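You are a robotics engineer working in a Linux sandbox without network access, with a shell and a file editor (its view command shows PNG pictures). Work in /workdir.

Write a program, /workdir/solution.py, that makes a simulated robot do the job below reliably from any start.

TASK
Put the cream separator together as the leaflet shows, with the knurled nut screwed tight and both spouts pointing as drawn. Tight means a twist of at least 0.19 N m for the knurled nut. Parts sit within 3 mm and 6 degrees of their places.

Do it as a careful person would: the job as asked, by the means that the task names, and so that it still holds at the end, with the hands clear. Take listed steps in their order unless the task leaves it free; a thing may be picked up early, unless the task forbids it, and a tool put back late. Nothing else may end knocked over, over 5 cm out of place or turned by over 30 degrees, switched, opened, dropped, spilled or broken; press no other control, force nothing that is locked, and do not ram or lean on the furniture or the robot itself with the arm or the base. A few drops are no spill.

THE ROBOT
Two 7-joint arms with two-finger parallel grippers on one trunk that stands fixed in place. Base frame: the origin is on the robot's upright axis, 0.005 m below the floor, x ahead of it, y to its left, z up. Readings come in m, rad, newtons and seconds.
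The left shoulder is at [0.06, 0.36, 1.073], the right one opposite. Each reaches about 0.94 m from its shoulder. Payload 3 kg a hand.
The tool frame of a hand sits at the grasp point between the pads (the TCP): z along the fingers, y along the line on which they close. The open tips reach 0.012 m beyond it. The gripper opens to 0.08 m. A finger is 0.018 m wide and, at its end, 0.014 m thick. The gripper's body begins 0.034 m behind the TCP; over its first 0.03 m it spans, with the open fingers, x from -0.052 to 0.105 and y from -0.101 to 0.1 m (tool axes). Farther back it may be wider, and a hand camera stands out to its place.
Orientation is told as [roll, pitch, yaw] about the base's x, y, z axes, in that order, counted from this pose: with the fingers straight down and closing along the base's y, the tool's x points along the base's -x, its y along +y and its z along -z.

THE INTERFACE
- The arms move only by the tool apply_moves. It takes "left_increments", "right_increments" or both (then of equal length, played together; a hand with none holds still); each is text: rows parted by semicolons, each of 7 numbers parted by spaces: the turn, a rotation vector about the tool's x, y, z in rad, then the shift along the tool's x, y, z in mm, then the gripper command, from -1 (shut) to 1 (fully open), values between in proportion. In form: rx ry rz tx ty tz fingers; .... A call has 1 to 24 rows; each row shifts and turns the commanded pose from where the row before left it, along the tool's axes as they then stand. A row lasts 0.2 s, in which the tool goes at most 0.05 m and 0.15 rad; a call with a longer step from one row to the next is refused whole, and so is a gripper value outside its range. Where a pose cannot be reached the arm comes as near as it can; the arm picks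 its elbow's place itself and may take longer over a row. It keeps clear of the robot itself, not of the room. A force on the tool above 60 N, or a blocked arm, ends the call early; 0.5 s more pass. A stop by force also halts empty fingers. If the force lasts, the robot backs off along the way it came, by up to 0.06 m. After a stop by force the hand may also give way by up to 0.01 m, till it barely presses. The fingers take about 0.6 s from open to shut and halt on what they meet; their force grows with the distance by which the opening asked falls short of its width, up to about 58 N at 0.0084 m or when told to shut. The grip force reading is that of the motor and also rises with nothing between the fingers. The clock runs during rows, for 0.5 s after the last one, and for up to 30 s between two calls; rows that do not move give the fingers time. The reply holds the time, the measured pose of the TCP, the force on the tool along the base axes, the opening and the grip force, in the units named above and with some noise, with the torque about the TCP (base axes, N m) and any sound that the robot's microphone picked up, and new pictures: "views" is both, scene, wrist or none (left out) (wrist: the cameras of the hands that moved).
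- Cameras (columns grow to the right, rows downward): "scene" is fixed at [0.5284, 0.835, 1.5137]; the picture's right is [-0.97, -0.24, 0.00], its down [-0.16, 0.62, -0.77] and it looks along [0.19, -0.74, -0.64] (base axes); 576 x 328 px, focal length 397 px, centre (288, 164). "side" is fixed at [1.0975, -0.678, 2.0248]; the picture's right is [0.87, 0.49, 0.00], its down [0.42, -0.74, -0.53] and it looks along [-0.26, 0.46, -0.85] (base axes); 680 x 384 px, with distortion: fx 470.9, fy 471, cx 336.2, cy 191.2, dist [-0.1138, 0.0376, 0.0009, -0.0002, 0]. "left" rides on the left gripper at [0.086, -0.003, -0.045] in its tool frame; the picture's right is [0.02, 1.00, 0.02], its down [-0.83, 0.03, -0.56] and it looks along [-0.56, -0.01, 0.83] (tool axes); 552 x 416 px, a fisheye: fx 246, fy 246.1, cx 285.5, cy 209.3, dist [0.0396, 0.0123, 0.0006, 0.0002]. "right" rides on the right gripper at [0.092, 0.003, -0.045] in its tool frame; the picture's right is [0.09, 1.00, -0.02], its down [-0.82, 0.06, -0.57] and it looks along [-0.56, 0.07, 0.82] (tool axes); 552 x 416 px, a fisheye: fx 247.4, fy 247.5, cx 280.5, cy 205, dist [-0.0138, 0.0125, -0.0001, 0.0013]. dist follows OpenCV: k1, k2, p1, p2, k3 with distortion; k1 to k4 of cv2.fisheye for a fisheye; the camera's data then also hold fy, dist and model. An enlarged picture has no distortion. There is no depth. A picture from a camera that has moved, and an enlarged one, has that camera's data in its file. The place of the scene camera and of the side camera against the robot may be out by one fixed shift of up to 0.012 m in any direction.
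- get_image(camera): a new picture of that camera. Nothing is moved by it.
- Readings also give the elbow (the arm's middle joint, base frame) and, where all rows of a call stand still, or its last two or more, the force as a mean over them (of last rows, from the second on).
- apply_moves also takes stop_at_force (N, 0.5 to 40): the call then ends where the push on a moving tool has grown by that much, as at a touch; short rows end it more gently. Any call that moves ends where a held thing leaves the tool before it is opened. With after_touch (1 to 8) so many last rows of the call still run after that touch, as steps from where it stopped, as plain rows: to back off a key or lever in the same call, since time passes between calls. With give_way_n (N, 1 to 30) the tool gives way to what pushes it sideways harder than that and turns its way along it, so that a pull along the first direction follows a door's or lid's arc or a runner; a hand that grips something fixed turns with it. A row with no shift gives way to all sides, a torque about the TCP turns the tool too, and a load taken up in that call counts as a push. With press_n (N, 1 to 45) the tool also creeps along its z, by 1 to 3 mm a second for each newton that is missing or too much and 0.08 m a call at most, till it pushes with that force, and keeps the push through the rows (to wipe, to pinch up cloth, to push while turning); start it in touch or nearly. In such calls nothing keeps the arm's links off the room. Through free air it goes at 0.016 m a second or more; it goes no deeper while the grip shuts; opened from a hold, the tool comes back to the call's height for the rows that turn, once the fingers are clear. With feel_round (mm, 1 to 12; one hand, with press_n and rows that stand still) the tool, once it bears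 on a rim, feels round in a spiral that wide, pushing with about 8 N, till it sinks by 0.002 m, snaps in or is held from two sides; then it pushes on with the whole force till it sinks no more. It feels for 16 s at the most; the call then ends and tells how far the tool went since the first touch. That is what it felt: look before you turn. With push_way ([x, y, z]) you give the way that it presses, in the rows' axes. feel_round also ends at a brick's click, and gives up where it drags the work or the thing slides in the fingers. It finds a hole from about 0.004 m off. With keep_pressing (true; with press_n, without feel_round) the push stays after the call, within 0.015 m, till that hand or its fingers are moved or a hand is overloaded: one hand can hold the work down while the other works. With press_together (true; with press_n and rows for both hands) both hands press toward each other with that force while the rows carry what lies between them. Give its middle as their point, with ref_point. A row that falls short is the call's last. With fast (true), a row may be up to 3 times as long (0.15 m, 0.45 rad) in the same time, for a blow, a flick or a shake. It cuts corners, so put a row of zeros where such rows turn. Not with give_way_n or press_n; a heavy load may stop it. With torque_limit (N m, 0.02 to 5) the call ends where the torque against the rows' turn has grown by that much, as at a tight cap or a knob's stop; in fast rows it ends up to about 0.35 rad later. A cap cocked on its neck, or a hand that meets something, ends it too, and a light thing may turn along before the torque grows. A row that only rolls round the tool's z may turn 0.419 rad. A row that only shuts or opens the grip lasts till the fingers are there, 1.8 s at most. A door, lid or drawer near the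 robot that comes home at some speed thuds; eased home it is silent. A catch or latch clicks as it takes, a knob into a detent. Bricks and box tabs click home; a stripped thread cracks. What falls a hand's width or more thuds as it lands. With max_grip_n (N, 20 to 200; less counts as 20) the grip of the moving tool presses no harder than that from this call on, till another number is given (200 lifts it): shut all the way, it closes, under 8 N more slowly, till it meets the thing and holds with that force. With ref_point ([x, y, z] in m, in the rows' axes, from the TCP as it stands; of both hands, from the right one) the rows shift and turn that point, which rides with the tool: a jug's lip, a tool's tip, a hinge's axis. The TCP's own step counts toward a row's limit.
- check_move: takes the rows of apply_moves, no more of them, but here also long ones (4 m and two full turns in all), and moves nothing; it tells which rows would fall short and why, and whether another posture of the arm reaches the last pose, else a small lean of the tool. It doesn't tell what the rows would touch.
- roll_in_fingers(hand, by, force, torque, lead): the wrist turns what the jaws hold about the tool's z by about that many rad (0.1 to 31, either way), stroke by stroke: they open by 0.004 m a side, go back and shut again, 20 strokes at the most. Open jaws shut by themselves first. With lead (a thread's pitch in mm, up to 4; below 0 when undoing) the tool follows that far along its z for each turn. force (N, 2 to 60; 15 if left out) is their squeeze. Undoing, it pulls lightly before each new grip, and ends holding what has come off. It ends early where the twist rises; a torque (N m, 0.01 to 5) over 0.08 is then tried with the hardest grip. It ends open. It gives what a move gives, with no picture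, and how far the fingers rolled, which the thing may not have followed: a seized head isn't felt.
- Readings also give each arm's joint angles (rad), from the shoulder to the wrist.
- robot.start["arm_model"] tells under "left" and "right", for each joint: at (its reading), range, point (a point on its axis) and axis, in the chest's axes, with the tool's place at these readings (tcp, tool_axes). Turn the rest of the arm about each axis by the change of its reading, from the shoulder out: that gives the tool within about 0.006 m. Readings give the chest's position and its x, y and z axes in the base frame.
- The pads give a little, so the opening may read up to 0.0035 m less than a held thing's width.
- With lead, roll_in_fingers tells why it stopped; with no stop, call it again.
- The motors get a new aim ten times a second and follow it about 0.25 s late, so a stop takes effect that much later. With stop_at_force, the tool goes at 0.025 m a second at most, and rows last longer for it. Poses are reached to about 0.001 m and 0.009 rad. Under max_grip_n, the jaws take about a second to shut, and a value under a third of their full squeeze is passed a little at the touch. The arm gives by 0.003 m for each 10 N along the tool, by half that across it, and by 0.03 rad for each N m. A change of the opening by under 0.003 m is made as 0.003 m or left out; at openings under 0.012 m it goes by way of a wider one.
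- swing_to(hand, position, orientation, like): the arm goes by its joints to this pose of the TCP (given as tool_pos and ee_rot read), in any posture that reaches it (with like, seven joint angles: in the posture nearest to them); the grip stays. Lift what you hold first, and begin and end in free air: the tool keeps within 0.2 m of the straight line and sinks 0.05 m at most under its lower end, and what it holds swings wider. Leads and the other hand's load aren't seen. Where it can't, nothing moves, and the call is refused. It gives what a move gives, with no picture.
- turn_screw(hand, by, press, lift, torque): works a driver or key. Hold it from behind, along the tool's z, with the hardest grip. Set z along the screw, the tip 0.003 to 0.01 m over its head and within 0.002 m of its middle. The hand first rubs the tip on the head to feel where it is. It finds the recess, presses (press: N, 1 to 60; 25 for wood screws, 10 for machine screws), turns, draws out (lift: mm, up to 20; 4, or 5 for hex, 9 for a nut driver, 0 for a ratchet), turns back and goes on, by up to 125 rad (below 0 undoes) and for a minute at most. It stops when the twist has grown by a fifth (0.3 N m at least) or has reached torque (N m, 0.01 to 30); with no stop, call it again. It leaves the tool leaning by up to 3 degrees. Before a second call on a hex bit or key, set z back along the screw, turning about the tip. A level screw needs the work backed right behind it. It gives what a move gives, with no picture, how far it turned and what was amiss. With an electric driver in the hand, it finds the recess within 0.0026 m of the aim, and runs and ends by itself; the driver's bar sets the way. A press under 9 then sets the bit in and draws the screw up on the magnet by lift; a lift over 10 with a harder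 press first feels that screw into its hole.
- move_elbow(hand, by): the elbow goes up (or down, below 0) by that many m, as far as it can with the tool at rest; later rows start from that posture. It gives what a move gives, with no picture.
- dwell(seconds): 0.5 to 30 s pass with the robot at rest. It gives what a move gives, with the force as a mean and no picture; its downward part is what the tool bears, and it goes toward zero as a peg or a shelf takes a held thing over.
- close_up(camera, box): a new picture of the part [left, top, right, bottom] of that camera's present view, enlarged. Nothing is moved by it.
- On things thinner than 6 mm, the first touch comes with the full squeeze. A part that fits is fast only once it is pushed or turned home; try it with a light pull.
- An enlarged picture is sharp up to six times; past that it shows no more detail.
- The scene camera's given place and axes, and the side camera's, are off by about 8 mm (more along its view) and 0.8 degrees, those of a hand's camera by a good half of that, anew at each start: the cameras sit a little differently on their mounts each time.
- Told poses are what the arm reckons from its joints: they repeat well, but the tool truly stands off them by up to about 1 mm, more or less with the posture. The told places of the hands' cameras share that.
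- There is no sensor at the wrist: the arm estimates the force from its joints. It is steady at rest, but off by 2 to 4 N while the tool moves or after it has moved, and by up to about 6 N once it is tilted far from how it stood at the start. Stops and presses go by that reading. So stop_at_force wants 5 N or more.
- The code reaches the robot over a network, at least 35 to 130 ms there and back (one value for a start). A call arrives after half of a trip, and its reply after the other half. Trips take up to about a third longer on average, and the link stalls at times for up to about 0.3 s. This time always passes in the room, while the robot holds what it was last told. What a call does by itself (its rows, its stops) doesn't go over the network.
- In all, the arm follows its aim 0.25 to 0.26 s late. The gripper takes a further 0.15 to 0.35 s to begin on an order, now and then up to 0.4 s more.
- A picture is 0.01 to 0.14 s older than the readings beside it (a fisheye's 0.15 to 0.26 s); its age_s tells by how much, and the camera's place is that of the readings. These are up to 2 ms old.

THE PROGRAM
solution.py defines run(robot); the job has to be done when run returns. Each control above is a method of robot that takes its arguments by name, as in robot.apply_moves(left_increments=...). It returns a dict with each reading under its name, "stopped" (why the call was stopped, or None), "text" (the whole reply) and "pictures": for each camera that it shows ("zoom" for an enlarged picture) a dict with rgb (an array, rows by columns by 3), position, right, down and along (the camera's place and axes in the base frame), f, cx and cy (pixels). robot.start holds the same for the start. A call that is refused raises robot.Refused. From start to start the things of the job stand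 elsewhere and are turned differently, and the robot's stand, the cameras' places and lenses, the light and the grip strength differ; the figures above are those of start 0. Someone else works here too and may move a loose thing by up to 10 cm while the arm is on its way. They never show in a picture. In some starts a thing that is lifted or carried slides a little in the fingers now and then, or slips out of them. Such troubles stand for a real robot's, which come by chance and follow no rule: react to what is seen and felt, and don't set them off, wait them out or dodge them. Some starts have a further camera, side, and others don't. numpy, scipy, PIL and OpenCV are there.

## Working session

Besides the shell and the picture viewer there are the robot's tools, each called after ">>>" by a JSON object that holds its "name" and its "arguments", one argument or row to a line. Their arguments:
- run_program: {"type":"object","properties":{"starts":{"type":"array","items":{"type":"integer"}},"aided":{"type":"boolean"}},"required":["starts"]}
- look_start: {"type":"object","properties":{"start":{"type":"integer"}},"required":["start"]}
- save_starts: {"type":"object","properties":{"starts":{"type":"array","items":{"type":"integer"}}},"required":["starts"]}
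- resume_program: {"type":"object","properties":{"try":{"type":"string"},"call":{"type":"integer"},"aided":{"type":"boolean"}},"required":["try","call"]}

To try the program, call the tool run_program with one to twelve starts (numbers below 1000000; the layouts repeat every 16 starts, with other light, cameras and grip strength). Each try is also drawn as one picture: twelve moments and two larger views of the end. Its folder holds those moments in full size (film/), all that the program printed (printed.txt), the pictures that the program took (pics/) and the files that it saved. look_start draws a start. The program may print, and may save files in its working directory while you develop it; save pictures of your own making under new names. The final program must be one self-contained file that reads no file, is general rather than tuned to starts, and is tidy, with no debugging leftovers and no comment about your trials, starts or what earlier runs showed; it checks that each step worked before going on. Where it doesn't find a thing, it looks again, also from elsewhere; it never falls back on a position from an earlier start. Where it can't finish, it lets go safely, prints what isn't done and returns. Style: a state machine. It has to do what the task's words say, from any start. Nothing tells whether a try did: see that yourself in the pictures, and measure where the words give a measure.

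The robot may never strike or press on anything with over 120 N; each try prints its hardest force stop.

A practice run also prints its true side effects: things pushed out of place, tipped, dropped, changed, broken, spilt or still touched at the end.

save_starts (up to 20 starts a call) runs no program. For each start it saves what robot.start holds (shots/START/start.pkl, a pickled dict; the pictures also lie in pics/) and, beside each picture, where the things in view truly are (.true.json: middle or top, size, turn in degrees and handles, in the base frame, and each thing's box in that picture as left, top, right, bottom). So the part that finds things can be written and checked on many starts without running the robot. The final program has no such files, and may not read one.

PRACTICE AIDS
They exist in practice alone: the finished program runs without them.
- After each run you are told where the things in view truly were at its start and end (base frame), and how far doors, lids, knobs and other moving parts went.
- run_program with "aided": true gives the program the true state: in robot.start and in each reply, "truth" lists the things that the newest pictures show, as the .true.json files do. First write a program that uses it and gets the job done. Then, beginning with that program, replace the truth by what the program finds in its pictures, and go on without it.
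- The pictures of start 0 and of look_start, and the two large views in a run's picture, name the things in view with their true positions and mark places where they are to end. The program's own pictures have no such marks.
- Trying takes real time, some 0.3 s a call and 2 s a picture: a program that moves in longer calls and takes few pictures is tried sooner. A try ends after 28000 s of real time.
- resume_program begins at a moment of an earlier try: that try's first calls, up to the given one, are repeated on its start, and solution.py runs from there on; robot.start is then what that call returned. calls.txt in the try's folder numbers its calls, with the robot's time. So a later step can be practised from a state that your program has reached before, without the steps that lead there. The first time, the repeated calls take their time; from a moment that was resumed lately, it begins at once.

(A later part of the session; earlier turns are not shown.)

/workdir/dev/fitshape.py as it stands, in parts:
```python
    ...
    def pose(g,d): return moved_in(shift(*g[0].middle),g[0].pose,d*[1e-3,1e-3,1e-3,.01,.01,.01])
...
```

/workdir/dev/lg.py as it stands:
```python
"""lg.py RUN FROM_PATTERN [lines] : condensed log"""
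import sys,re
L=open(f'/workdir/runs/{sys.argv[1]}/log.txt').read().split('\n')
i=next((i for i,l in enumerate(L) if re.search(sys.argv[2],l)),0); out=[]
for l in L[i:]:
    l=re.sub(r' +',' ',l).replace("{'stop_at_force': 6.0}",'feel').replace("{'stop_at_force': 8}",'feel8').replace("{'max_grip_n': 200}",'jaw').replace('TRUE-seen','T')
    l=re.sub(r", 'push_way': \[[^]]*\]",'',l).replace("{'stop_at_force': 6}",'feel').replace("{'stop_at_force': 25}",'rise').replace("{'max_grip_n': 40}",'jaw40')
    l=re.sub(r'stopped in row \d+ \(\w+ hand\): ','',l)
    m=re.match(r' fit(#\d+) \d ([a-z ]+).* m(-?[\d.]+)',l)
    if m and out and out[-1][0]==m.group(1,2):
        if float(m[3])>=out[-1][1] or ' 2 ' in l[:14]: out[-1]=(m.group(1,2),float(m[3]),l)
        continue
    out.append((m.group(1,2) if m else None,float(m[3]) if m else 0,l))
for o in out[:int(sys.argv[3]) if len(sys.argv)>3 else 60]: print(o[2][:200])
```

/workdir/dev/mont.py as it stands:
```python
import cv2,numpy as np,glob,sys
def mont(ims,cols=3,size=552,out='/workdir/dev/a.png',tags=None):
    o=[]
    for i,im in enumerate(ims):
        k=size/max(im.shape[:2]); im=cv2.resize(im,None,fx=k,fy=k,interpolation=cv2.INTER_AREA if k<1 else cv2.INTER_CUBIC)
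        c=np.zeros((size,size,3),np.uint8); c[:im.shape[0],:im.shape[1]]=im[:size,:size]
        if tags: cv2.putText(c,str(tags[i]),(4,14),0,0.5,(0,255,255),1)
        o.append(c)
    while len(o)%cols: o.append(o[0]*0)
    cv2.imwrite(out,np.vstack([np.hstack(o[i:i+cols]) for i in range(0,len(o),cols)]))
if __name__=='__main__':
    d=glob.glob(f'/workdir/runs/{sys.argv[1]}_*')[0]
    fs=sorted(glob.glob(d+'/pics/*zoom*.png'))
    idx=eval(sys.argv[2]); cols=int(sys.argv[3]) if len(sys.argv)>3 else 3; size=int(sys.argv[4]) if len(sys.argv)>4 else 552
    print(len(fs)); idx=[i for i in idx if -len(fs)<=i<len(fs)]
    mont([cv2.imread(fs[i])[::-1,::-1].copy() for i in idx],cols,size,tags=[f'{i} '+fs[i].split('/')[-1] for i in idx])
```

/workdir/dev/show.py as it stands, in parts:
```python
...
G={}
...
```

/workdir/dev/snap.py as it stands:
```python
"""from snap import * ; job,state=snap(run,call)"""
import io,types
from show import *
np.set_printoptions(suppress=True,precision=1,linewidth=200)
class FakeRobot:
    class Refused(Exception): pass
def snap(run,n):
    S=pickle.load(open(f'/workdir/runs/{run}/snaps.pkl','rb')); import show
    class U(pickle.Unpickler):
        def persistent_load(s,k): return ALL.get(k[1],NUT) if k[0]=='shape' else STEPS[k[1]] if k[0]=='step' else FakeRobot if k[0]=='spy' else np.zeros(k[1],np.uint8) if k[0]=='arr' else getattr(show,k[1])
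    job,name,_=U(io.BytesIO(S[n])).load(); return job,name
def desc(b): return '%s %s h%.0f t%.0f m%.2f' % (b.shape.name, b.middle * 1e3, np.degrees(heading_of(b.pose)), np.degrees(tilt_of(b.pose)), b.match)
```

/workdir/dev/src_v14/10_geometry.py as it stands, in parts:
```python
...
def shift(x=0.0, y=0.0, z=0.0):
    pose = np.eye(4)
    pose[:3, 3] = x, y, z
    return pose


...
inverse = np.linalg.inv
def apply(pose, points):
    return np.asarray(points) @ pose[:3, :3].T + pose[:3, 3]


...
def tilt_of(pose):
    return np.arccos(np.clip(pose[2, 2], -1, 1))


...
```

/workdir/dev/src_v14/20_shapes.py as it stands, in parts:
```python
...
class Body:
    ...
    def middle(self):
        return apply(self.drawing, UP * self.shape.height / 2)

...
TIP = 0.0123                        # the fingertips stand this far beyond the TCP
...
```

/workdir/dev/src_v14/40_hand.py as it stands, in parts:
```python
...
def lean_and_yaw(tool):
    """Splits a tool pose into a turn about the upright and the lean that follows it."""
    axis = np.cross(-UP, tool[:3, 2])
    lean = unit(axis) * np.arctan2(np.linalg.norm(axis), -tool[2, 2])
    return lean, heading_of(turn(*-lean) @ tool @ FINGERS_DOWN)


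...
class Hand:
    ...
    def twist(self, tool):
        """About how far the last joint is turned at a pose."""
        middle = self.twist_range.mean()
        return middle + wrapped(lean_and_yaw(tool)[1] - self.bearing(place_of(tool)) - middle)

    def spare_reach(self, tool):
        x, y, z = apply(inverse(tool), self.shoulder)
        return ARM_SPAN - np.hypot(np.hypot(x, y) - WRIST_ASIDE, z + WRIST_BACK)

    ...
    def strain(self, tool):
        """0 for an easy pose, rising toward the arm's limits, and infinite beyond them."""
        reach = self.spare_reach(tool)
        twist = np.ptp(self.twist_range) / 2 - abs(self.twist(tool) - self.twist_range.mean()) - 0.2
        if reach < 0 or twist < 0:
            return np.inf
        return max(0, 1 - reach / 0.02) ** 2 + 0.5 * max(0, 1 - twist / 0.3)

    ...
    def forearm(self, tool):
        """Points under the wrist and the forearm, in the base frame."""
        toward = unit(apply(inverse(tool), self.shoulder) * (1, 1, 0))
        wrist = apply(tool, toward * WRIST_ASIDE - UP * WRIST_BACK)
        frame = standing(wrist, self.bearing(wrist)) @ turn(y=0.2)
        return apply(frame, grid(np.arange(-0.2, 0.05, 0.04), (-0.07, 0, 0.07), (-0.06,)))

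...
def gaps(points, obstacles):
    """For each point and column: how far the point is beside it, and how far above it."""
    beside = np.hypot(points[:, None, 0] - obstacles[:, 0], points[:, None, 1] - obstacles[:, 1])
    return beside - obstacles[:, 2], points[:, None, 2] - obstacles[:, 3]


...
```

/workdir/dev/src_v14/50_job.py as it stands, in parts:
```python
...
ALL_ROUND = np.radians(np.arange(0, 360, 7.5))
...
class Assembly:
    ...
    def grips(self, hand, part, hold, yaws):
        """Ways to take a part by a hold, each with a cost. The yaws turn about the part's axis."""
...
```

>>> {"name": "run_program", "arguments": {
  "starts": [100,105,108,109,110,111]
}}

```text
start 100: the program ran to its end; ended at 1024 s after 504 calls; force stops 0; side effects: none; picture: runs/096_start100/film.png
truly, at the start (base frame, m): bowl bottom middle [0.802, -0.149, 0.766], turned -74.0 degrees; rubber ring middle [0.659, -0.235, 0.751]; cone disc middle [0.592, -0.162, 0.756], turned -86.0 degrees; cone disc middle [0.59, -0.233, 0.756], turned 134.0 degrees; cone disc middle [0.589, -0.305, 0.756], turned 61.0 degrees; cone disc middle [0.587, -0.376, 0.756], turned 67.0 degrees; top disc middle [0.661, -0.164, 0.763], turned -118.0 degrees; bowl hood middle [0.596, -0.041, 0.754], turned -68.0 degrees; milk spout middle [0.864, -0.318, 0.755], turned -55.0 degrees; cream spout middle [0.645, 0.304, 0.748], turned 57.0 degrees; float chamber middle [0.786, 0.108, 0.753], turned -65.0 degrees; float middle [0.67, 0.102, 0.745], turned -91.0 degrees; milk tank middle [0.783, 0.289, 0.768], turned -94.0 degrees; tap plug middle [0.659, -0.359, 0.779], turned 159.0 degrees; knurled nut middle [0.647, -0.301, 0.746], turned -72.0 degrees; drying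 board middle [0.624, -0.27, 0.748], turned -91.0 degrees
truly, at the end (base frame, m): bowl bottom middle [0.724, -0.035, 0.834], turned -103.0 degrees; rubber ring middle [0.725, -0.035, 0.809]; cone disc middle [0.724, -0.035, 0.821], turned 117.0 degrees; cone disc middle [0.724, -0.035, 0.825], turned 57.0 degrees; cone disc middle [0.724, -0.035, 0.829], turned 57.0 degrees; top disc middle [0.725, -0.035, 0.84], turned -134.0 degrees; milk spout middle [0.71, -0.007, 0.818], turned 116.0 degrees; cream spout middle [0.707, -0.064, 0.854], turned -123.0 degrees; float chamber middle [0.724, -0.037, 0.888], turned -83.0 degrees; float middle [0.724, -0.038, 0.893], turned -127.0 degrees; milk tank middle [0.724, -0.037, 0.941], turned -118.0 degrees; tap plug middle [0.724, -0.036, 0.947], turned -94.0 degrees; knurled nut middle [0.724, -0.035, 0.864], turned 159.0 degrees
approach: the knurled nut is no longer where it was
take: the cream spout didn't come up with the hand
done 15, real 1908 s

start 105: the program ran to its end; ended at 1007 s after 469 calls; force stops 2, the hardest at 60 N; side effects: none; picture: runs/096_start105/film.png
truly, at the start (base frame, m): bowl bottom middle [0.849, -0.038, 0.774], turned -94.0 degrees; rubber ring middle [0.688, -0.114, 0.758]; cone disc middle [0.613, -0.05, 0.764], turned -71.0 degrees; cone disc middle [0.62, -0.123, 0.764], turned 57.0 degrees; cone disc middle [0.626, -0.196, 0.764], turned 57.0 degrees; cone disc middle [0.633, -0.27, 0.764], turned 153.0 degrees; top disc middle [0.684, -0.043, 0.77], turned -72.0 degrees; bowl hood middle [0.621, 0.169, 0.762], turned -90.0 degrees; milk spout middle [0.834, -0.167, 0.763], turned 152.0 degrees; cream spout middle [0.578, 0.435, 0.755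], turned -94.0 degrees; float chamber middle [0.839, 0.165, 0.76], turned -107.0 degrees; float middle [0.643, 0.307, 0.752], turned -88.0 degrees; milk tank middle [0.765, 0.454, 0.776], turned -83.0 degrees; tap plug middle [0.701, -0.283, 0.788], turned 149.0 degrees; knurled nut middle [0.702, -0.174, 0.753], turned 42.0 degrees; drying board middle [0.658, -0.157, 0.756], turned -85.0 degrees
truly, at the end (base frame, m): bowl bottom middle [0.715, 0.095, 0.845], turned -90.0 degrees; rubber ring middle [0.715, 0.094, 0.818]; cone disc middle [0.715, 0.095, 0.826], turned -71.0 degrees; cone disc middle [0.715, 0.095, 0.831], turned 79.0 degrees; cone disc middle [0.715, 0.095, 0.835], turned 79.0 degrees; cone disc middle [0.715, 0.095, 0.839], turned 169.0 degrees; top disc middle [0.715, 0.095, 0.85], turned -71.0 degrees; bowl hood middle [0.715, 0.096, 0.845], turned -92.0 degrees; milk spout middle [0.695, 0.122, 0.828], turned 127.0 degrees; cream spout middle [0.701, 0.066, 0.865], turned -116.0 degrees; float chamber middle [0.715, 0.096, 0.9], turned -111.0 degrees; float middle [0.715, 0.096, 0.905], turned -111.0 degrees; milk tank middle [0.714, 0.096, 0.955], turned -116.0 degrees; tap plug middle [0.715, 0.095, 0.961], turned 98.0 degrees; knurled nut middle [0.715, 0.095, 0.875], turned 171.0 degrees
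approach: the milk tank is no longer where it was
done 15, real 1528 s

start 108: the program ran to its end; ended at 876 s after 444 calls; force stops 0; side effects: none; picture: runs/096_start108/film.png
truly, at the start (base frame, m): bowl bottom middle [0.851, -0.15, 0.784], turned -83.0 degrees; rubber ring middle [0.616, -0.334, 0.768]; cone disc middle [0.555, -0.259, 0.774], turned 54.0 degrees; cone disc middle [0.547, -0.33, 0.774], turned 54.0 degrees; cone disc middle [0.538, -0.401, 0.774], turned -100.0 degrees; cone disc middle [0.529, -0.472, 0.774], turned -2.0 degrees; top disc middle [0.623, -0.267, 0.78], turned 25.0 degrees; bowl hood middle [0.716, 0.102, 0.772], turned -88.0 degrees; milk spout middle [0.676, 0.25, 0.773], turned -110.0 degrees; cream spout middle [0.781, -0.347, 0.766], turned 88.0 degrees; float chamber middle [0.85, 0.004, 0.77], turned -91.0 degrees; float middle [0.575, -0.064, 0.763], turned -133.0 degrees; milk tank middle [0.858, 0.293, 0.786], turned -82.0 degrees; tap plug middle [0.6, -0.46, 0.797], turned -125.0 degrees; knurled nut middle [0.61, -0.406, 0.764], turned 54.0 degrees; drying board middle [0.576, -0.37, 0.766], turned -97.0 degrees
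truly, at the end (base frame, m): bowl bottom middle [0.708, -0.089, 0.852], turned -109.0 degrees; rubber ring middle [0.707, -0.089, 0.827]; cone disc middle [0.708, -0.089, 0.835], turned 46.0 degrees; cone disc middle [0.708, -0.089, 0.84], turned 59.0 degrees; cone disc middle [0.708, -0.089, 0.844], turned -91.0 degrees; cone disc middle [0.708, -0.089, 0.849], turned 23.0 degrees; top disc middle [0.708, -0.089, 0.859], turned 23.0 degrees; bowl hood middle [0.708, -0.089, 0.853], turned -105.0 degrees; milk spout middle [0.695, -0.059, 0.836], turned 112.0 degrees; cream spout middle [0.688, -0.116, 0.872], turned -128.0 degrees; float chamber middle [0.707, -0.09, 0.906], turned -101.0 degrees; float middle [0.707, -0.089, 0.911], turned -141.0 degrees; milk tank middle [0.707, -0.09, 0.959], turned -104.0 degrees; tap plug middle [0.707, -0.089, 0.965], turned -98.0 degrees; knurled nut middle [0.708, -0.089, 0.882], turned -100.0 degrees
done 15, real 1461 s

start 109: the program ran to its end; ended at 909 s after 450 calls; force stops 0; side effects: none; picture: runs/096_start109/film.png
truly, at the start (base frame, m): bowl bottom middle [0.832, -0.195, 0.784], turned -113.0 degrees; rubber ring middle [0.643, -0.306, 0.767]; cone disc middle [0.589, -0.217, 0.774], turned 134.0 degrees; cone disc middle [0.573, -0.291, 0.774], turned -57.0 degrees; cone disc middle [0.557, -0.364, 0.774], turned -20.0 degrees; cone disc middle [0.542, -0.438, 0.774], turned 21.0 degrees; top disc middle [0.66, -0.232, 0.78], turned 90.0 degrees; bowl hood middle [0.581, -0.034, 0.772], turned -114.0 degrees; milk spout middle [0.677, 0.244, 0.773], turned -108.0 degrees; cream spout middle [0.847, -0.361, 0.765], turned 99.0 degrees; float chamber middle [0.826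, 0.019, 0.77], turned -72.0 degrees; float middle [0.675, 0.011, 0.762], turned -101.0 degrees; milk tank middle [0.883, 0.248, 0.786], turned -95.0 degrees; tap plug middle [0.597, -0.439, 0.798], turned -40.0 degrees; knurled nut middle [0.612, -0.362, 0.763], turned -90.0 degrees; drying board middle [0.601, -0.335, 0.765], turned -102.0 degrees
truly, at the end (base frame, m): bowl bottom middle [0.706, -0.087, 0.856], turned -107.0 degrees; rubber ring middle [0.705, -0.088, 0.829]; cone disc middle [0.706, -0.088, 0.838], turned 141.0 degrees; cone disc middle [0.705, -0.087, 0.843], turned -46.0 degrees; cone disc middle [0.705, -0.087, 0.847], turned 14.0 degrees; cone disc middle [0.705, -0.087, 0.851], turned 74.0 degrees; top disc middle [0.705, -0.087, 0.862], turned 104.0 degrees; bowl hood middle [0.705, -0.088, 0.856], turned -112.0 degrees; milk spout middle [0.692, -0.056, 0.839], turned 112.0 degrees; cream spout middle [0.685, -0.116, 0.878], turned -126.0 degrees; float chamber middle [0.705, -0.088, 0.913], turned -80.0 degrees; float middle [0.706, -0.089, 0.918], turned -102.0 degrees; milk tank middle [0.704, -0.088, 0.969], turned -118.0 degrees; tap plug middle [0.705, -0.088, 0.975], turned -97.0 degrees; knurled nut middle [0.706, -0.087, 0.888], turned -131.0 degrees
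done 15, real 1509 s

start 110: the program ran to its end; ended at 999 s after 486 calls; force stops 0; side effects: none; picture: runs/096_start110/film.png
truly, at the start (base frame, m): bowl bottom middle [0.584, -0.136, 0.772], turned -142.0 degrees; rubber ring middle [0.621, -0.382, 0.755]; cone disc middle [0.563, -0.295, 0.762], turned -126.0 degrees; cone disc middle [0.551, -0.369, 0.762], turned 32.0 degrees; cone disc middle [0.54, -0.444, 0.762], turned -80.0 degrees; cone disc middle [0.528, -0.518, 0.762], turned 141.0 degrees; top disc middle [0.635, -0.306, 0.769], turned 31.0 degrees; bowl hood middle [0.8, -0.329, 0.76], turned -111.0 degrees; milk spout middle [0.645, 0.164, 0.761], turned -100.0 degrees; cream spout middle [0.806, -0.485, 0.753], turned 110.0 degrees; float chamber middle [0.808, 0.004, 0.758], turned -70.0 degrees; float middle [0.603, 0.002, 0.75], turned -121.0 degrees; milk tank middle [0.837, 0.159, 0.774], turned -124.0 degrees; tap plug middle [0.599, -0.529, 0.786], turned -161.0 degrees; knurled nut middle [0.62, -0.448, 0.751], turned -67.0 degrees; drying board middle [0.581, -0.412, 0.753], turned -99.0 degrees
truly, at the end (base frame, m): bowl bottom middle [0.703, -0.159, 0.844], turned -168.0 degrees; rubber ring middle [0.702, -0.16, 0.817]; cone disc middle [0.703, -0.159, 0.826], turned -148.0 degrees; cone disc middle [0.703, -0.159, 0.83], turned 32.0 degrees; cone disc middle [0.703, -0.159, 0.834], turned -88.0 degrees; top disc middle [0.703, -0.159, 0.851], turned 24.0 degrees; bowl hood middle [0.704, -0.159, 0.844], turned -118.0 degrees; milk spout middle [0.694, -0.127, 0.827], turned 108.0 degrees; cream spout middle [0.682, -0.185, 0.865], turned -132.0 degrees; float chamber middle [0.705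, -0.161, 0.9], turned -82.0 degrees; float middle [0.703, -0.161, 0.906], turned -140.0 degrees; milk tank middle [0.703, -0.161, 0.957], turned -150.0 degrees; tap plug middle [0.704, -0.161, 0.963], turned -101.0 degrees; knurled nut middle [0.703, -0.159, 0.876], turned 64.0 degrees
done 15, real 1611 s

start 111: the program ran to its end; ended at 2041 s after 665 calls; force stops 0; side effects: none; picture: runs/096_start111/film.png
truly, at the start (base frame, m): bowl bottom middle [0.834, -0.003, 0.784], turned -87.0 degrees; rubber ring middle [0.683, -0.204, 0.767]; cone disc middle [0.601, -0.135, 0.774], turned -98.0 degrees; cone disc middle [0.61, -0.211, 0.774], turned -60.0 degrees; cone disc middle [0.62, -0.288, 0.774], turned 31.0 degrees; cone disc middle [0.63, -0.365, 0.774], turned 73.0 degrees; top disc middle [0.674, -0.125, 0.781], turned -129.0 degrees; bowl hood middle [0.576, 0.04, 0.772], turned -101.0 degrees; milk spout middle [0.849, -0.265, 0.773], turned 68.0 degrees; cream spout middle [0.573, 0.367, 0.765], turned -95.0 degrees; float chamber middle [0.754, 0.222, 0.77], turned -68.0 degrees; float middle [0.608, 0.214, 0.762], turned -79.0 degrees; milk tank middle [0.746, 0.396, 0.786], turned -94.0 degrees; tap plug middle [0.719, -0.334, 0.799], turned -175.0 degrees; knurled nut middle [0.686, -0.268, 0.763], turned -35.0 degrees; drying board middle [0.652, -0.245, 0.765], turned -83.0 degrees
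truly, at the end (base frame, m): bowl bottom middle [0.707, 0.054, 0.859], turned -92.0 degrees; rubber ring middle [0.708, 0.055, 0.83]; cone disc middle [0.707, 0.054, 0.839], turned -96.0 degrees; cone disc middle [0.707, 0.054, 0.844], turned -66.0 degrees; cone disc middle [0.707, 0.054, 0.848], turned 24.0 degrees; cone disc middle [0.707, 0.054, 0.853], turned 84.0 degrees; top disc middle [0.707, 0.054, 0.864], turned -126.0 degrees; bowl hood middle [0.707, 0.054, 0.857], turned -110.0 degrees; milk spout middle [0.689, 0.083, 0.841], turned 124.0 degrees; cream spout middle [0.693, 0.022, 0.88], turned -116.0 degrees; float chamber middle [0.709, 0.053, 0.916], turned -76.0 degrees; float middle [0.709, 0.052, 0.921], turned -94.0 degrees; milk tank middle [0.709, 0.053, 0.974], turned -119.0 degrees; tap plug middle [0.766, -0.116, 0.755], turned -56.0 degrees; knurled nut middle [0.707, 0.054, 0.891], turned 112.0 degrees
carry: the right arm didn't get there (stopped in row 13 (right hand): the held thing left the tool; the commanded pose is now the measured one)
draw_near: the tap plug can't be reached
draw_near: the tap plug can't be reached
draw_near: the tap plug can't be reached
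draw_near: the tap plug can't be reached
draw_near: the tap plug can't be reached
draw_near: the tap plug can't be reached
draw_near: the tap plug can't be reached
draw_near: the tap plug can't be reached
draw_near: the tap plug can't be reached
draw_near: the tap plug can't be reached
draw_near: the tap plug can't be reached
draw_near: the tap plug can't be reached
Not done: the tap plug wasn't seen to sit as drawn.
done 14, real 3575 s
```

```bash
cd /workdir/dev; python3 lg.py 096_start111 "carry tap plug" 22 | cut -c1-150; for r in 096_start110 096_start100; do echo == $r; grep " cal " /workdir/runs/$r/log.txt | cut -c1-110 | sed -n '2p;4p'; python3 lg.py $r "carry milk spout" 200 | grep -v "approach\|choose\|carry\| rise\|feel8\|take\|swing\|let_go\|lower" | cut -c1-120 | tail -62; done
```

```text
@394 t795 r1565/327MB carry tap plug right
 #395 {} [ 713.6 -136.2 1004.6] F [0.4, -0.6, -0.9] Tz -0.14 o 0.0 30.4 heard: thud | the held thing left the tool; the commanded pose is now the meas
PRINT carry: the right arm didn't get there (the held thing left the tool; the commanded pose is now the measured one)
@395 t798 r1569/327MB recover tap plug right
 #397 rise [ 713.1 -136.5 1077.1] F [0.4, 0.3, -0.6] Tz -0.1 o 0.028 0.0 
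@397 t803 r1574/327MB look_for tap plug right
 locate#405 193 first 0.00 tap plug [ 730.4 -134.8 714.1] h96.8 t29.5 m0.27 
 locate#409 193 first 0.00 tap plug [ 730.9 -139.7 757.9] h123.5 t94.0 m0.58 
 tap plug [ 730.9 -139.7 757.9] h123.5 t94.0 m0.58 
@409 t859 r1736/327MB choose tap plug right
@409 t859 r1736/327MB draw_near tap plug right
PRINT draw_near: the tap plug can't be reached
@409 t859 r1736/327MB recover tap plug right
 #410 rise [ 615.3 -122. 939.1] F [-0.7, 0.9, 0.0] Tz -0.18 o 0.08 0.0 
@410 t894 r1757/327MB look_for tap plug right
 locate#418 193 first 0.00 tap plug [ 731.1 -139.6 757.6] h123.5 t93.9 m0.58 
 tap plug [ 731.1 -139.6 757.6] h123.5 t93.9 m0.58 
@418 t912 r1837/327MB choose tap plug right
@418 t912 r1837/327MB draw_near tap plug right
PRINT draw_near: the tap plug can't be reached
@418 t912 r1837/327MB recover tap plug right
 #419 rise [ 618.6 -128.3 938.2] F [-1.3, 1.7, 0.2] Tz -0.16 o 0.08 0.1 
== 096_start110
    cal [2.6 3.3 6.4] [-1.4  8.4  7.3] [ 704.  -159.4  735.4] s 1.0038 err 0.59 [73 63 66 65 45 62 63 68 74 68
    cal [ 1.5 -0.4  8.8] [-4.1  4.9 -0.9] [ 703.6 -159.4  734.9] s 1.0028 err 0.50 [72 71 67 71 37 69 68 72 68
 fit#368 1 milk spout [ 704.5 -159.1 801.7] h108.8 t0.0 m0.63 
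 in hand: shift [-1.6 0.9 -3.2] turn [-2.8 0.1 3.2]
 #371 feel [ 755.8 -146.7 880.7] F [-0.6, 0.0, 0.4] Tz 0.09 o 0.0062 62.7 touch
 #372 jaw [ 754.8 -146.9 880.7] F [-1.3, 0.0, 1.4] Tz 0.01 o 0.0121 0.1 
@373 t794 r1285/323MB check cream spout right
 fit#375 1 cream spout [ 703.6 -160.2 848.3] h-130.0 t0.1 m0.81 
 grip float chamber left yaw -114 lean 0.00 reach 0.020 room 0.018
 fit#379 1 float chamber [808.4 4.3 735.4] h4.1 t0.0 m0.81 
 fit#381 2 float chamber [808.5 4.1 734.9] h4.1 t0.0 m0.69 
 #385 jaw [761.7 24.6 787.9] F [0.1, -0.2, -0.7] Tz 0.12 o 0.0034 62.6 
@387 t822 r1317/323MB line_up float chamber left
 fit#388 1 float chamber [ 703.5 -159.6 909.3] h-10.6 t0.5 m0.73 
 fit#388 1 cream spout [ 703.6 -159.1 847.8] h-131.3 t0.0 m0.78 
 in hand: shift [-0.2 0.2 -1. ] turn [-0.6 0.2 -0.3]
 #394 feel [ 664.3 -125.9 930.5] F [-2.5, -1.2, 0.1] Tz 0.32 o 0.0034 63.0 
 #395 jaw [ 664.2 -126.1 928.4] F [-1.4, -0.1, -2.1] Tz 0.3 o 0.009 0.0 
@396 t835 r1336/323MB check float chamber left
 fit#398 1 float chamber [ 705. -159.7 877.3] h-11.5 t0.0 m0.81 
 grip float right yaw -167 lean 0.00 reach 0.140 room 0.014
 fit#403 1 float [602.9 2.5 735.8] h-6.1 t0.0 m0.59 
 fit#405 2 float [602.7 2.4 735.4] h-6.1 t0.0 m0.51 
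 #410 jaw40 [602.6 2. 765.2] F [-1.3, 0.2, 2.0] Tz -0.02 o 0.013 37.0 
@412 t868 r1371/323MB line_up float right
 fit#413 1 float [ 704.8 -159.6 949.1] h-27.0 t0.6 m0.50 
 fit#414 1 float chamber [ 704.8 -159.9 877.4] h-11.3 t0.0 m0.54 
 in hand: shift [ 0.8 -0. 0.3] turn [0.1 0.7 1. ]
 #419 feel [ 703.5 -159.7 921.1] F [-1.8, -0.6, 0.9] Tz 0.11 o 0.0127 37.0 touch
 #420 jaw [ 703.4 -159.7 921.1] F [-1.8, -0.7, 0.4] Tz 0.12 o 0.0257 0.0 
@421 t882 r1391/323MB check float right
 fit#423 1 float [ 704. -160. 891.3] h-26.3 t0.3 m0.72 
 grip milk tank left yaw -137 lean 0.00 reach 0.066 room 0.099
 fit#426 1 milk tank [836.8 159.7 736.1] h-0.1 t0.0 m0.65 
 fit#428 2 milk tank [836.9 159. 734.9] h-0.1 t0.0 m0.52 
 #432 jaw [779.3 219.9 803.2] F [-0.3, 0.1, -2.9] Tz 0.31 o 0.0019 63.7 
@434 t911 r1423/323MB line_up milk tank left
 fit#435 1 milk tank [ 702.4 -158.6 1000.3] h-27.6 t0.1 m0.62 
 fit#435 1 float chamber [ 705.5 -159.7 877.4] h-11.3 t0.0 m0.65 
 in hand: shift [-2.3 -1.1 -0.9] turn [0.3 0.1 1.5]
 #439 feel [680.8 -80.5 985.9] F [-2.2, 0.5, -4.1] Tz 0.3 o 0.0019 63.4 touch
 #440 jaw [680.8 -80.6 986. ] F [-2.1, 0.8, -2.4] Tz 0.28 o 0.0077 0.0 
@441 t923 r1443/323MB check milk tank left
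 fit#443 1 milk tank [ 705.6 -159.3 918.5] h-23.5 t0.3 m0.62 
 grip tap plug right yaw 19 lean 0.00 reach 0.234 room 0.045
 fit#447 1 tap plug [ 599.6 -529.5 745.5] h18.5 t0.0 m0.61 
 fit#449 2 tap plug [ 599.7 -529.4 745.5] h18.6 t0.0 m0.59 
 #454 jaw [ 599.4 -529.8 822.4] F [-1.8, -0.6, 0.7] Tz 0.06 o 0.0121 63.3 
@456 t955 r1479/323MB line_up tap plug right
 fit#457 1 tap plug [ 702. -158.8 1021.7] h78.4 t0.5 m0.71 
 fit#458 1 milk tank [ 705.8 -159.1 917.6] h-26.3 t0.0 m0.48 
 in hand: shift [-0.9 0.4 0.5] turn [-0.2 -0.4 0.5]
 #462 feel [ 706.1 -159.7 1022.3] F [-1.7, 1.5, -0.1] Tz 0.16 o 0.0121 62.8 
@462 t964 r1494/323MB press_home tap plug right
 #478 jaw [ 703.9 -160.4 996.6] F [-0.4, 0.7, -1.1] Tz -0.16 o 0.0239 0.0 
@479 t981 r1593/323MB check tap plug right
 fit#481 1 tap plug [ 703.9 -160.6 921.1] h79.4 t0.8 m0.71 
@481 t982 r1596/323MB review right
 fit#483 1 milk spout [ 704.3 -159.9 801.7] h108.1 t0.0 m0.62 
@483 t989 r1602/323MB review right
 fit#485 1 cream spout [ 705.1 -160.3 847.8] h-132.6 t0.0 m0.70 
@485 t994 r1608/323MB review right
@485 t994 r1608/323MB finish right

== 096_start100
    cal [-5.7 -2.5  1.1] [ 5.2  5.9 -0.3] [725.2 -36.9 730.9] s 0.9540 err 0.50 [70 67 69 66 59 60 65 65 77 76
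    cal [-0.3 -0.7 -7.6] [ 7.9 -3.4 -0.3] [724.7 -35.3 731.4] s 0.9524 err 0.52 [67 59 63 57 60 58 57 62 69 72
 fit#378 1 milk spout [724.6 -35.9 793.8] h115.9 t0.0 m0.60 
 in hand: shift [-0.4 1.4 -1.5] turn [-2.8 -0. 1.3]
 #381 feel [752. 5.9 870.5] F [-1.0, 0.5, 1.3] Tz -0.07 o 0.0072 66.3 
 #382 jaw [752.4 6.2 869.3] F [-0.6, 1.7, 0.6] Tz 0.07 o 0.0122 0.0 
@383 t822 r1606/326MB check cream spout left
 fit#389 1 cream spout [725.1 -36.8 838. ] h-122.9 t0.1 m0.78 
 grip float chamber left yaw -136 lean 0.00 reach 0.071 room 0.018
 fit#391 1 float chamber [785.9 108.3 730.9] h0.0 t0.0 m0.80 
 fit#393 2 float chamber [785.9 108.6 731.4] h0.0 t0.0 m0.74 
 #399 jaw [752.4 144.4 782.9] F [2.5, -0.2, 1.9] Tz -0.07 o 0.0029 65.8 
@401 t861 r1645/326MB line_up float chamber left
 fit#402 1 float chamber [725.3 -35.2 897.1] h-18.4 t1.2 m0.76 
 fit#402 1 cream spout [724.9 -36.4 838.2] h-123.8 t0.0 m0.74 
 in hand: shift [ 0.2 0.5 -0.1] turn [-1.1 -0.3 -0.2]
 #407 feel [704.6 8. 918.3] F [1.3, 1.0, 0.7] Tz 0.04 o 0.0029 66.0 touch
 #408 jaw [704.6 8.1 918.3] F [1.1, 1.1, 0.5] Tz 0.02 o 0.0078 0.1 
@409 t872 r1660/326MB check float chamber left
 fit#411 1 float chamber [724.9 -35.9 866.5] h-19.7 t0.0 m0.81 
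 grip float left yaw -46 lean 0.30 reach 0.202 room 0.011
 fit#413 1 float [619.1 61.7 731.6] h-28.4 t0.0 m0.75 
 fit#415 2 float [619.2 61.7 731.4] h-28.4 t0.0 m0.60 
 #418 jaw40 [619.4 61.4 761.6] F [1.0, 0.8, 1.2] Tz -0.01 o 0.0119 37.4 
@420 t892 r1683/326MB line_up float left
 fit#421 1 float [724.8 -35.3 934.7] h-33.2 t1.0 m0.46 
 fit#422 1 float chamber [725.2 -35.4 866.8] h-18.8 t0.0 m0.73 
 in hand: shift [-0.2 0.1 -0. ] turn [-0.3 -1.1 -0. ]
 #428 feel [725.2 -35.9 909.9] F [-0.3, 2.0, 3.4] Tz -0.15 o 0.0122 39.9 
 #429 jaw [725.2 -36. 907.6] F [0.4, 0.5, 1.4] Tz -0.01 o 0.0252 0.0 
@430 t906 r1704/326MB check float left
 fit#432 1 float [725.4 -36.4 879.1] h-30.9 t0.3 m0.70 
 grip milk tank left yaw -16 lean 0.00 reach 0.082 room 0.053
 fit#434 1 milk tank [783.7 288.6 731.8] h3.9 t0.0 m0.72 
 fit#436 2 milk tank [783.7 288.7 731.4] h3.9 t0.0 m0.69 
 #440 jaw [761.5 212.5 796.3] F [1.3, 0.6, -0.3] Tz -0.16 o 0.0017 66.2 
@442 t928 r1731/326MB line_up milk tank left
 fit#443 1 milk tank [726. -37.3 983.8] h-18.2 t0.2 m0.61 
 fit#443 1 float chamber [725. -36.1 866.8] h-18.8 t0.0 m0.66 
 in hand: shift [-1.6 -0.7 -0.6] turn [ 0.1 0. -0.3]
 #449 feel [673.7 -95.9 969.5] F [2.1, 1.2, 3.5] Tz -0.06 o 0.0017 66.4 
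 #450 jaw [673.7 -96. 967.3] F [1.2, 1.6, 0.4] Tz -0.05 o 0.0075 0.2 
@451 t942 r1752/326MB check milk tank left
 fit#453 1 milk tank [724.6 -36.1 905.3] h-20.0 t0.1 m0.70 
 grip tap plug right yaw 122 lean 0.00 reach 0.035 room 0.019
 fit#458 1 tap plug [620.8 159.4 730.6] h-58.1 t0.0 m0.68 
 fit#460 2 tap plug [620.7 159.4 730.9] h-58.2 t0.0 m0.55 
 #464 jaw [620.6 159.3 805. ] F [3.5, 0.4, 1.5] Tz 0.06 o 0.0104 66.4 
@466 t974 r1784/326MB line_up tap plug right
 fit#467 1 tap plug [725.9 -36.3 999.1] h-93.5 t0.6 m0.71 
 fit#468 1 milk tank [725.2 -36.9 905. ] h-18.8 t0.0 m0.71 
 in hand: shift [-0.4 -0.2 6. ] turn [-0. 0.6 -0. ]
 #472 feel [ 725. -38.4 1010.3] F [1.2, 0.1, 0.9] Tz -0.08 o 0.0104 66.3 
@472 t982 r1797/326MB press_home tap plug right
 #496 jaw [725.5 -37.9 986.9] F [2.0, 1.1, -0.9] Tz 0.1 o 0.0232 0.0 
@497 t1005 r1889/326MB check tap plug right
 fit#499 1 tap plug [724.7 -37.5 906.9] h-93.5 t1.1 m0.83 
@499 t1006 r1892/326MB review right
 fit#501 1 milk spout [725.3 -37.3 793.8] h115.9 t0.0 m0.58 
@501 t1012 r1898/326MB review right
 fit#503 1 cream spout [724.6 -38.7 838.2] h-122.9 t0.0 m0.59 
@503 t1018 r1904/326MB review right
@503 t1018 r1904/326MB finish right
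```

```bash
cd /workdir/dev && cat > pg.py <<'EOF'
from snap import *
job,name=snap('096_start111',409); self=job
part=job.part; print(name,desc(part),job.table,job.size)
obstacles=self.obstacles(part)
obstacles = obstacles[gaps(part.middle[None], obstacles)[0][0] < 0.35]
tilt = tilt_of(part.pose)
yaws = np.arctan2(part.pose[2, 1], part.pose[2, 0]) + ALL_ROUND[abs(np.sin(ALL_ROUND)) < 0.2 / tilt]
for hand, hold in product(self.hands, part.shape.holds):
    if abs(hold.angle - tilt) < 1.2:
        for cost, grip in self.grips(hand, part, hold, yaws):
            if grip.tool[2,2]<-0.7:
                hull = np.minimum(hand.hull(grip.opening), (1, 1, TIP - 0.008))
                P=np.vstack([apply(grip.tool, hull), hand.forearm(grip.tool)]); G=np.maximum(*gaps(P,obstacles)); i,j=np.unravel_index(G.argmin(),G.shape)
                l,y=lean_and_yaw(grip.tool)
                print(hand.side,hold.z,'yaw %.0f lean %.2f'%(np.degrees(y),np.linalg.norm(l)),'strain %.2f %.2f reach %.3f twist %.2f'%(hand.strain(grip.tool),hand.strain(shift(z=.12)@grip.tool),hand.spare_reach(grip.tool),hand.twist(grip.tool)),'room %.3f'%G.min(),apply(inverse(grip.tool),P[i])*1e3,obstacles[j]*1e3)
print(job.hands[0].twist_range,job.hands[1].twist_range)
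EOF
python3 pg.py | awk 'NR%2==1' | cut -c1-170; python3 show.py 096_start111 "[399,407,409]" 3 450
```

```text
choose tap plug [ 766.1 -116.4  755. ] h124 t94 m0.58 0.7459192583365404 0.001030899499039645
right 42 yaw 34 lean 0.23 strain 0.00 0.00 reach 0.084 twist 0.25 room -0.011 [-22. 103. -34.] [ 708.7   53.3   87.6 1014.7]
right 42 yaw 34 lean 0.08 strain 0.00 0.00 reach 0.060 twist 0.25 room -0.013 [-22. 103. -34.] [ 708.7   53.3   87.6 1014.7]
right 42 yaw 34 lean 0.07 strain 0.00 0.00 reach 0.032 twist 0.25 room -0.016 [ -22.  103. -105.] [ 708.7   53.3   87.6 1014.7]
right 42 yaw 34 lean 0.22 strain 0.80 0.41 reach 0.002 twist 0.25 room -0.017 [ -22.  103. -105.] [ 708.7   53.3   87.6 1014.7]
right 42 yaw 34 lean 0.37 strain inf inf reach -0.030 twist 0.25 room -0.017 [  -7.3  103.  -105. ] [ 708.7   53.3   87.6 1014.7]
right 11 yaw 34 lean 0.31 strain 0.00 0.00 reach 0.125 twist 0.26 room -0.006 [  7.3 103.  -69.5] [656.1 -57.4  13.4 892.1]
right 11 yaw 34 lean 0.16 strain 0.00 0.00 reach 0.103 twist 0.26 room -0.006 [ 22. 103. -34.] [656.1 -57.4  13.4 892.1]
right 11 yaw 34 lean 0.01 strain 0.00 0.00 reach 0.077 twist 0.26 room -0.004 [  22.  103. -105.] [656.1 -57.4  13.4 892.1]
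right 11 yaw 34 lean 0.14 strain 0.00 0.00 reach 0.048 twist 0.26 room -0.007 [ -22.  103. -105.] [ 708.7   53.3   87.6 1014.7]
right 11 yaw 34 lean 0.29 strain 0.02 0.00 reach 0.017 twist 0.26 room -0.013 [ -22.  103. -105.] [ 708.7   53.3   87.6 1014.7]
right 11 yaw 34 lean 0.44 strain inf inf reach -0.015 twist 0.26 room -0.017 [ -22.  103. -105.] [ 708.7   53.3   87.6 1014.7]
left 42 yaw 34 lean 0.23 strain inf inf reach -0.042 twist 1.18 room -0.017 [  -9.2  155.8 -146.4] [ 708.7   53.3   87.6 1014.7]
left 42 yaw 34 lean 0.08 strain inf inf reach -0.052 twist 1.18 room -0.038 [ -10.6  155.5 -152.6] [ 708.7   53.3   87.6 1014.7]
left 42 yaw 34 lean 0.07 strain inf inf reach -0.063 twist 1.18 room -0.060 [ -11.8  155.2 -159.3] [ 708.7   53.3   87.6 1014.7]
left 42 yaw 34 lean 0.22 strain inf inf reach -0.075 twist 1.18 room -0.069 [ -12.8  155.1 -166.4] [ 708.7   53.3   87.6 1014.7]
left 42 yaw 34 lean 0.37 strain inf inf reach -0.090 twist 1.18 room -0.066 [   6.   190.1 -174.6] [ 708.7   53.3   87.6 1014.7]
left 11 yaw 34 lean 0.31 strain inf inf reach -0.028 twist 1.21 room -0.006 [  7.3 103.  -69.5] [656.1 -57.4  13.4 892.1]
left 11 yaw 34 lean 0.16 strain inf inf reach -0.036 twist 1.21 room -0.006 [ 22. 103. -34.] [656.1 -57.4  13.4 892.1]
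left 11 yaw 34 lean 0.01 strain inf inf reach -0.045 twist 1.21 room -0.024 [ -16.7  154.8 -155.9] [ 708.7   53.3   87.6 1014.7]
left 11 yaw 34 lean 0.14 strain inf inf reach -0.056 twist 1.21 room -0.048 [ -17.5  154.8 -163.2] [ 708.7   53.3   87.6 1014.7]
left 11 yaw 34 lean 0.29 strain inf inf reach -0.069 twist 1.21 room -0.067 [ -18.1  155.  -170.8] [ 708.7   53.3   87.6 1014.7]
left 11 yaw 34 lean 0.44 strain inf inf reach -0.082 twist 1.21 room -0.070 [   0.6  190.4 -178.1] [ 708.7   53.3   87.6 1014.7]
```

View /workdir/dev/a.png

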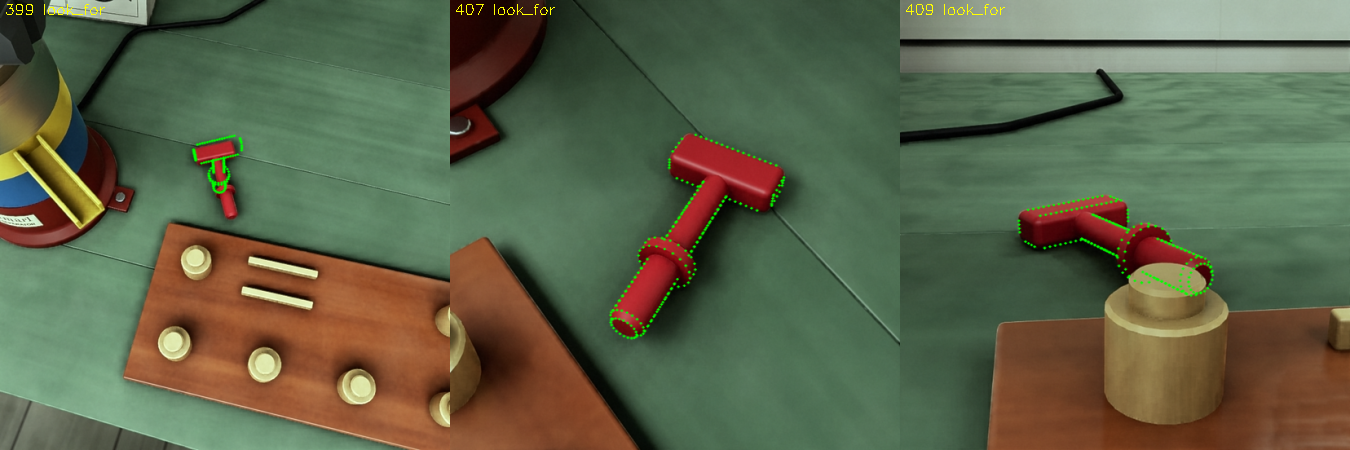

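```bash
cd /workdir/dev && grep -n "handle =" src/20_shapes.py; grep -n "def finger_boxes" -A12 src/*.py | cut -c1-150; grep -n "def between" -A6 src/10_geometry.py; ls *.py | tr '\n' ' '; grep -n "carry tap plug" /workdir/runs/096_start10[89]/log.txt; cat exp_drop.py 2>/dev/null | head -30
```

```text
140:    handle = (-20, -5.9, 66.1), (20, 5.9, 82)
src/20_shapes.py:297:def finger_boxes(opening):
src/20_shapes.py-298-    """The fingers and the gripper's body, as (low corner, high corner) in the tool frame."""
src/20_shapes.py-299-    boxes = [((-0.022, -0.103, -0.105), (0.022, 0.103, -0.034))]
src/20_shapes.py-300-    for side in (-1, 1):
src/20_shapes.py-301-        for inner, outer, back, front in ((0, 0.0145, -0.006, TIP), (0.009, 0.021, -0.016, -0.005),
src/20_shapes.py-302-                                          (0.011, 0.028, -0.036, -0.015)):
src/20_shapes.py-303-            near, far = sorted(side * (opening / 2 + y) for y in (inner, outer))
src/20_shapes.py-304-            half = 0.009 if inner == 0 else 0.011
src/20_shapes.py-305-            boxes.append(((-half, near, back), (half, far, front)))
src/20_shapes.py-306-    return boxes
src/20_shapes.py-307-
src/20_shapes.py-308-
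78:def between(first, second, share):
79-    step = np.r_[place_of(second) - place_of(first), turn_of(second @ inverse(first))]
80-    return nudged(first, share * step)
81-
82-
83-def apart(first, second):
84-    """The distance of two poses as seen from above."""
board.py build.py cal0.py cal1.py cal2.py cal3.py cal4.py cal5.py debug.py drops.py e1.py e2.py e3.py e4.py e5.py e6.py fitshape.py geo.py ih.py ih1.py ih2.py lc1.py lc2.py lc3.py lc4.py lc5.py lf1.py lf2.py lf3.py lg.py lib0.py meas.py meas2.py mont.py p1.py p2.py p3.py p4.py p5.py pg.py sd.py sd2.py show.py snap.py sub.py summ.py t1.py t10.py t11.py t12.py t13.py t14.py t15.py t16.py t17.py t18.py t19.py t2.py t20.py t21.py t22.py t23.py t24.py t25.py t26.py t27.py t28.py t29.py t30.py t31.py t32.py t33.py t34.py t35.py t5.py t6.py t7.py t8.py t9.py x1.py x2.py x3.py x4.py x5.py x6.py x7.py x8.py xdrop.py xfloat.py xfloat2.py xq.py xr.py xs.py xv.py xv2.py y1.py y2.py /workdir/runs/096_start108/log.txt:373:@406 t822 r1333/321MB carry tap plug right
/workdir/runs/096_start109/log.txt:408:@417 t857 r1412/328MB carry tap plug right
```

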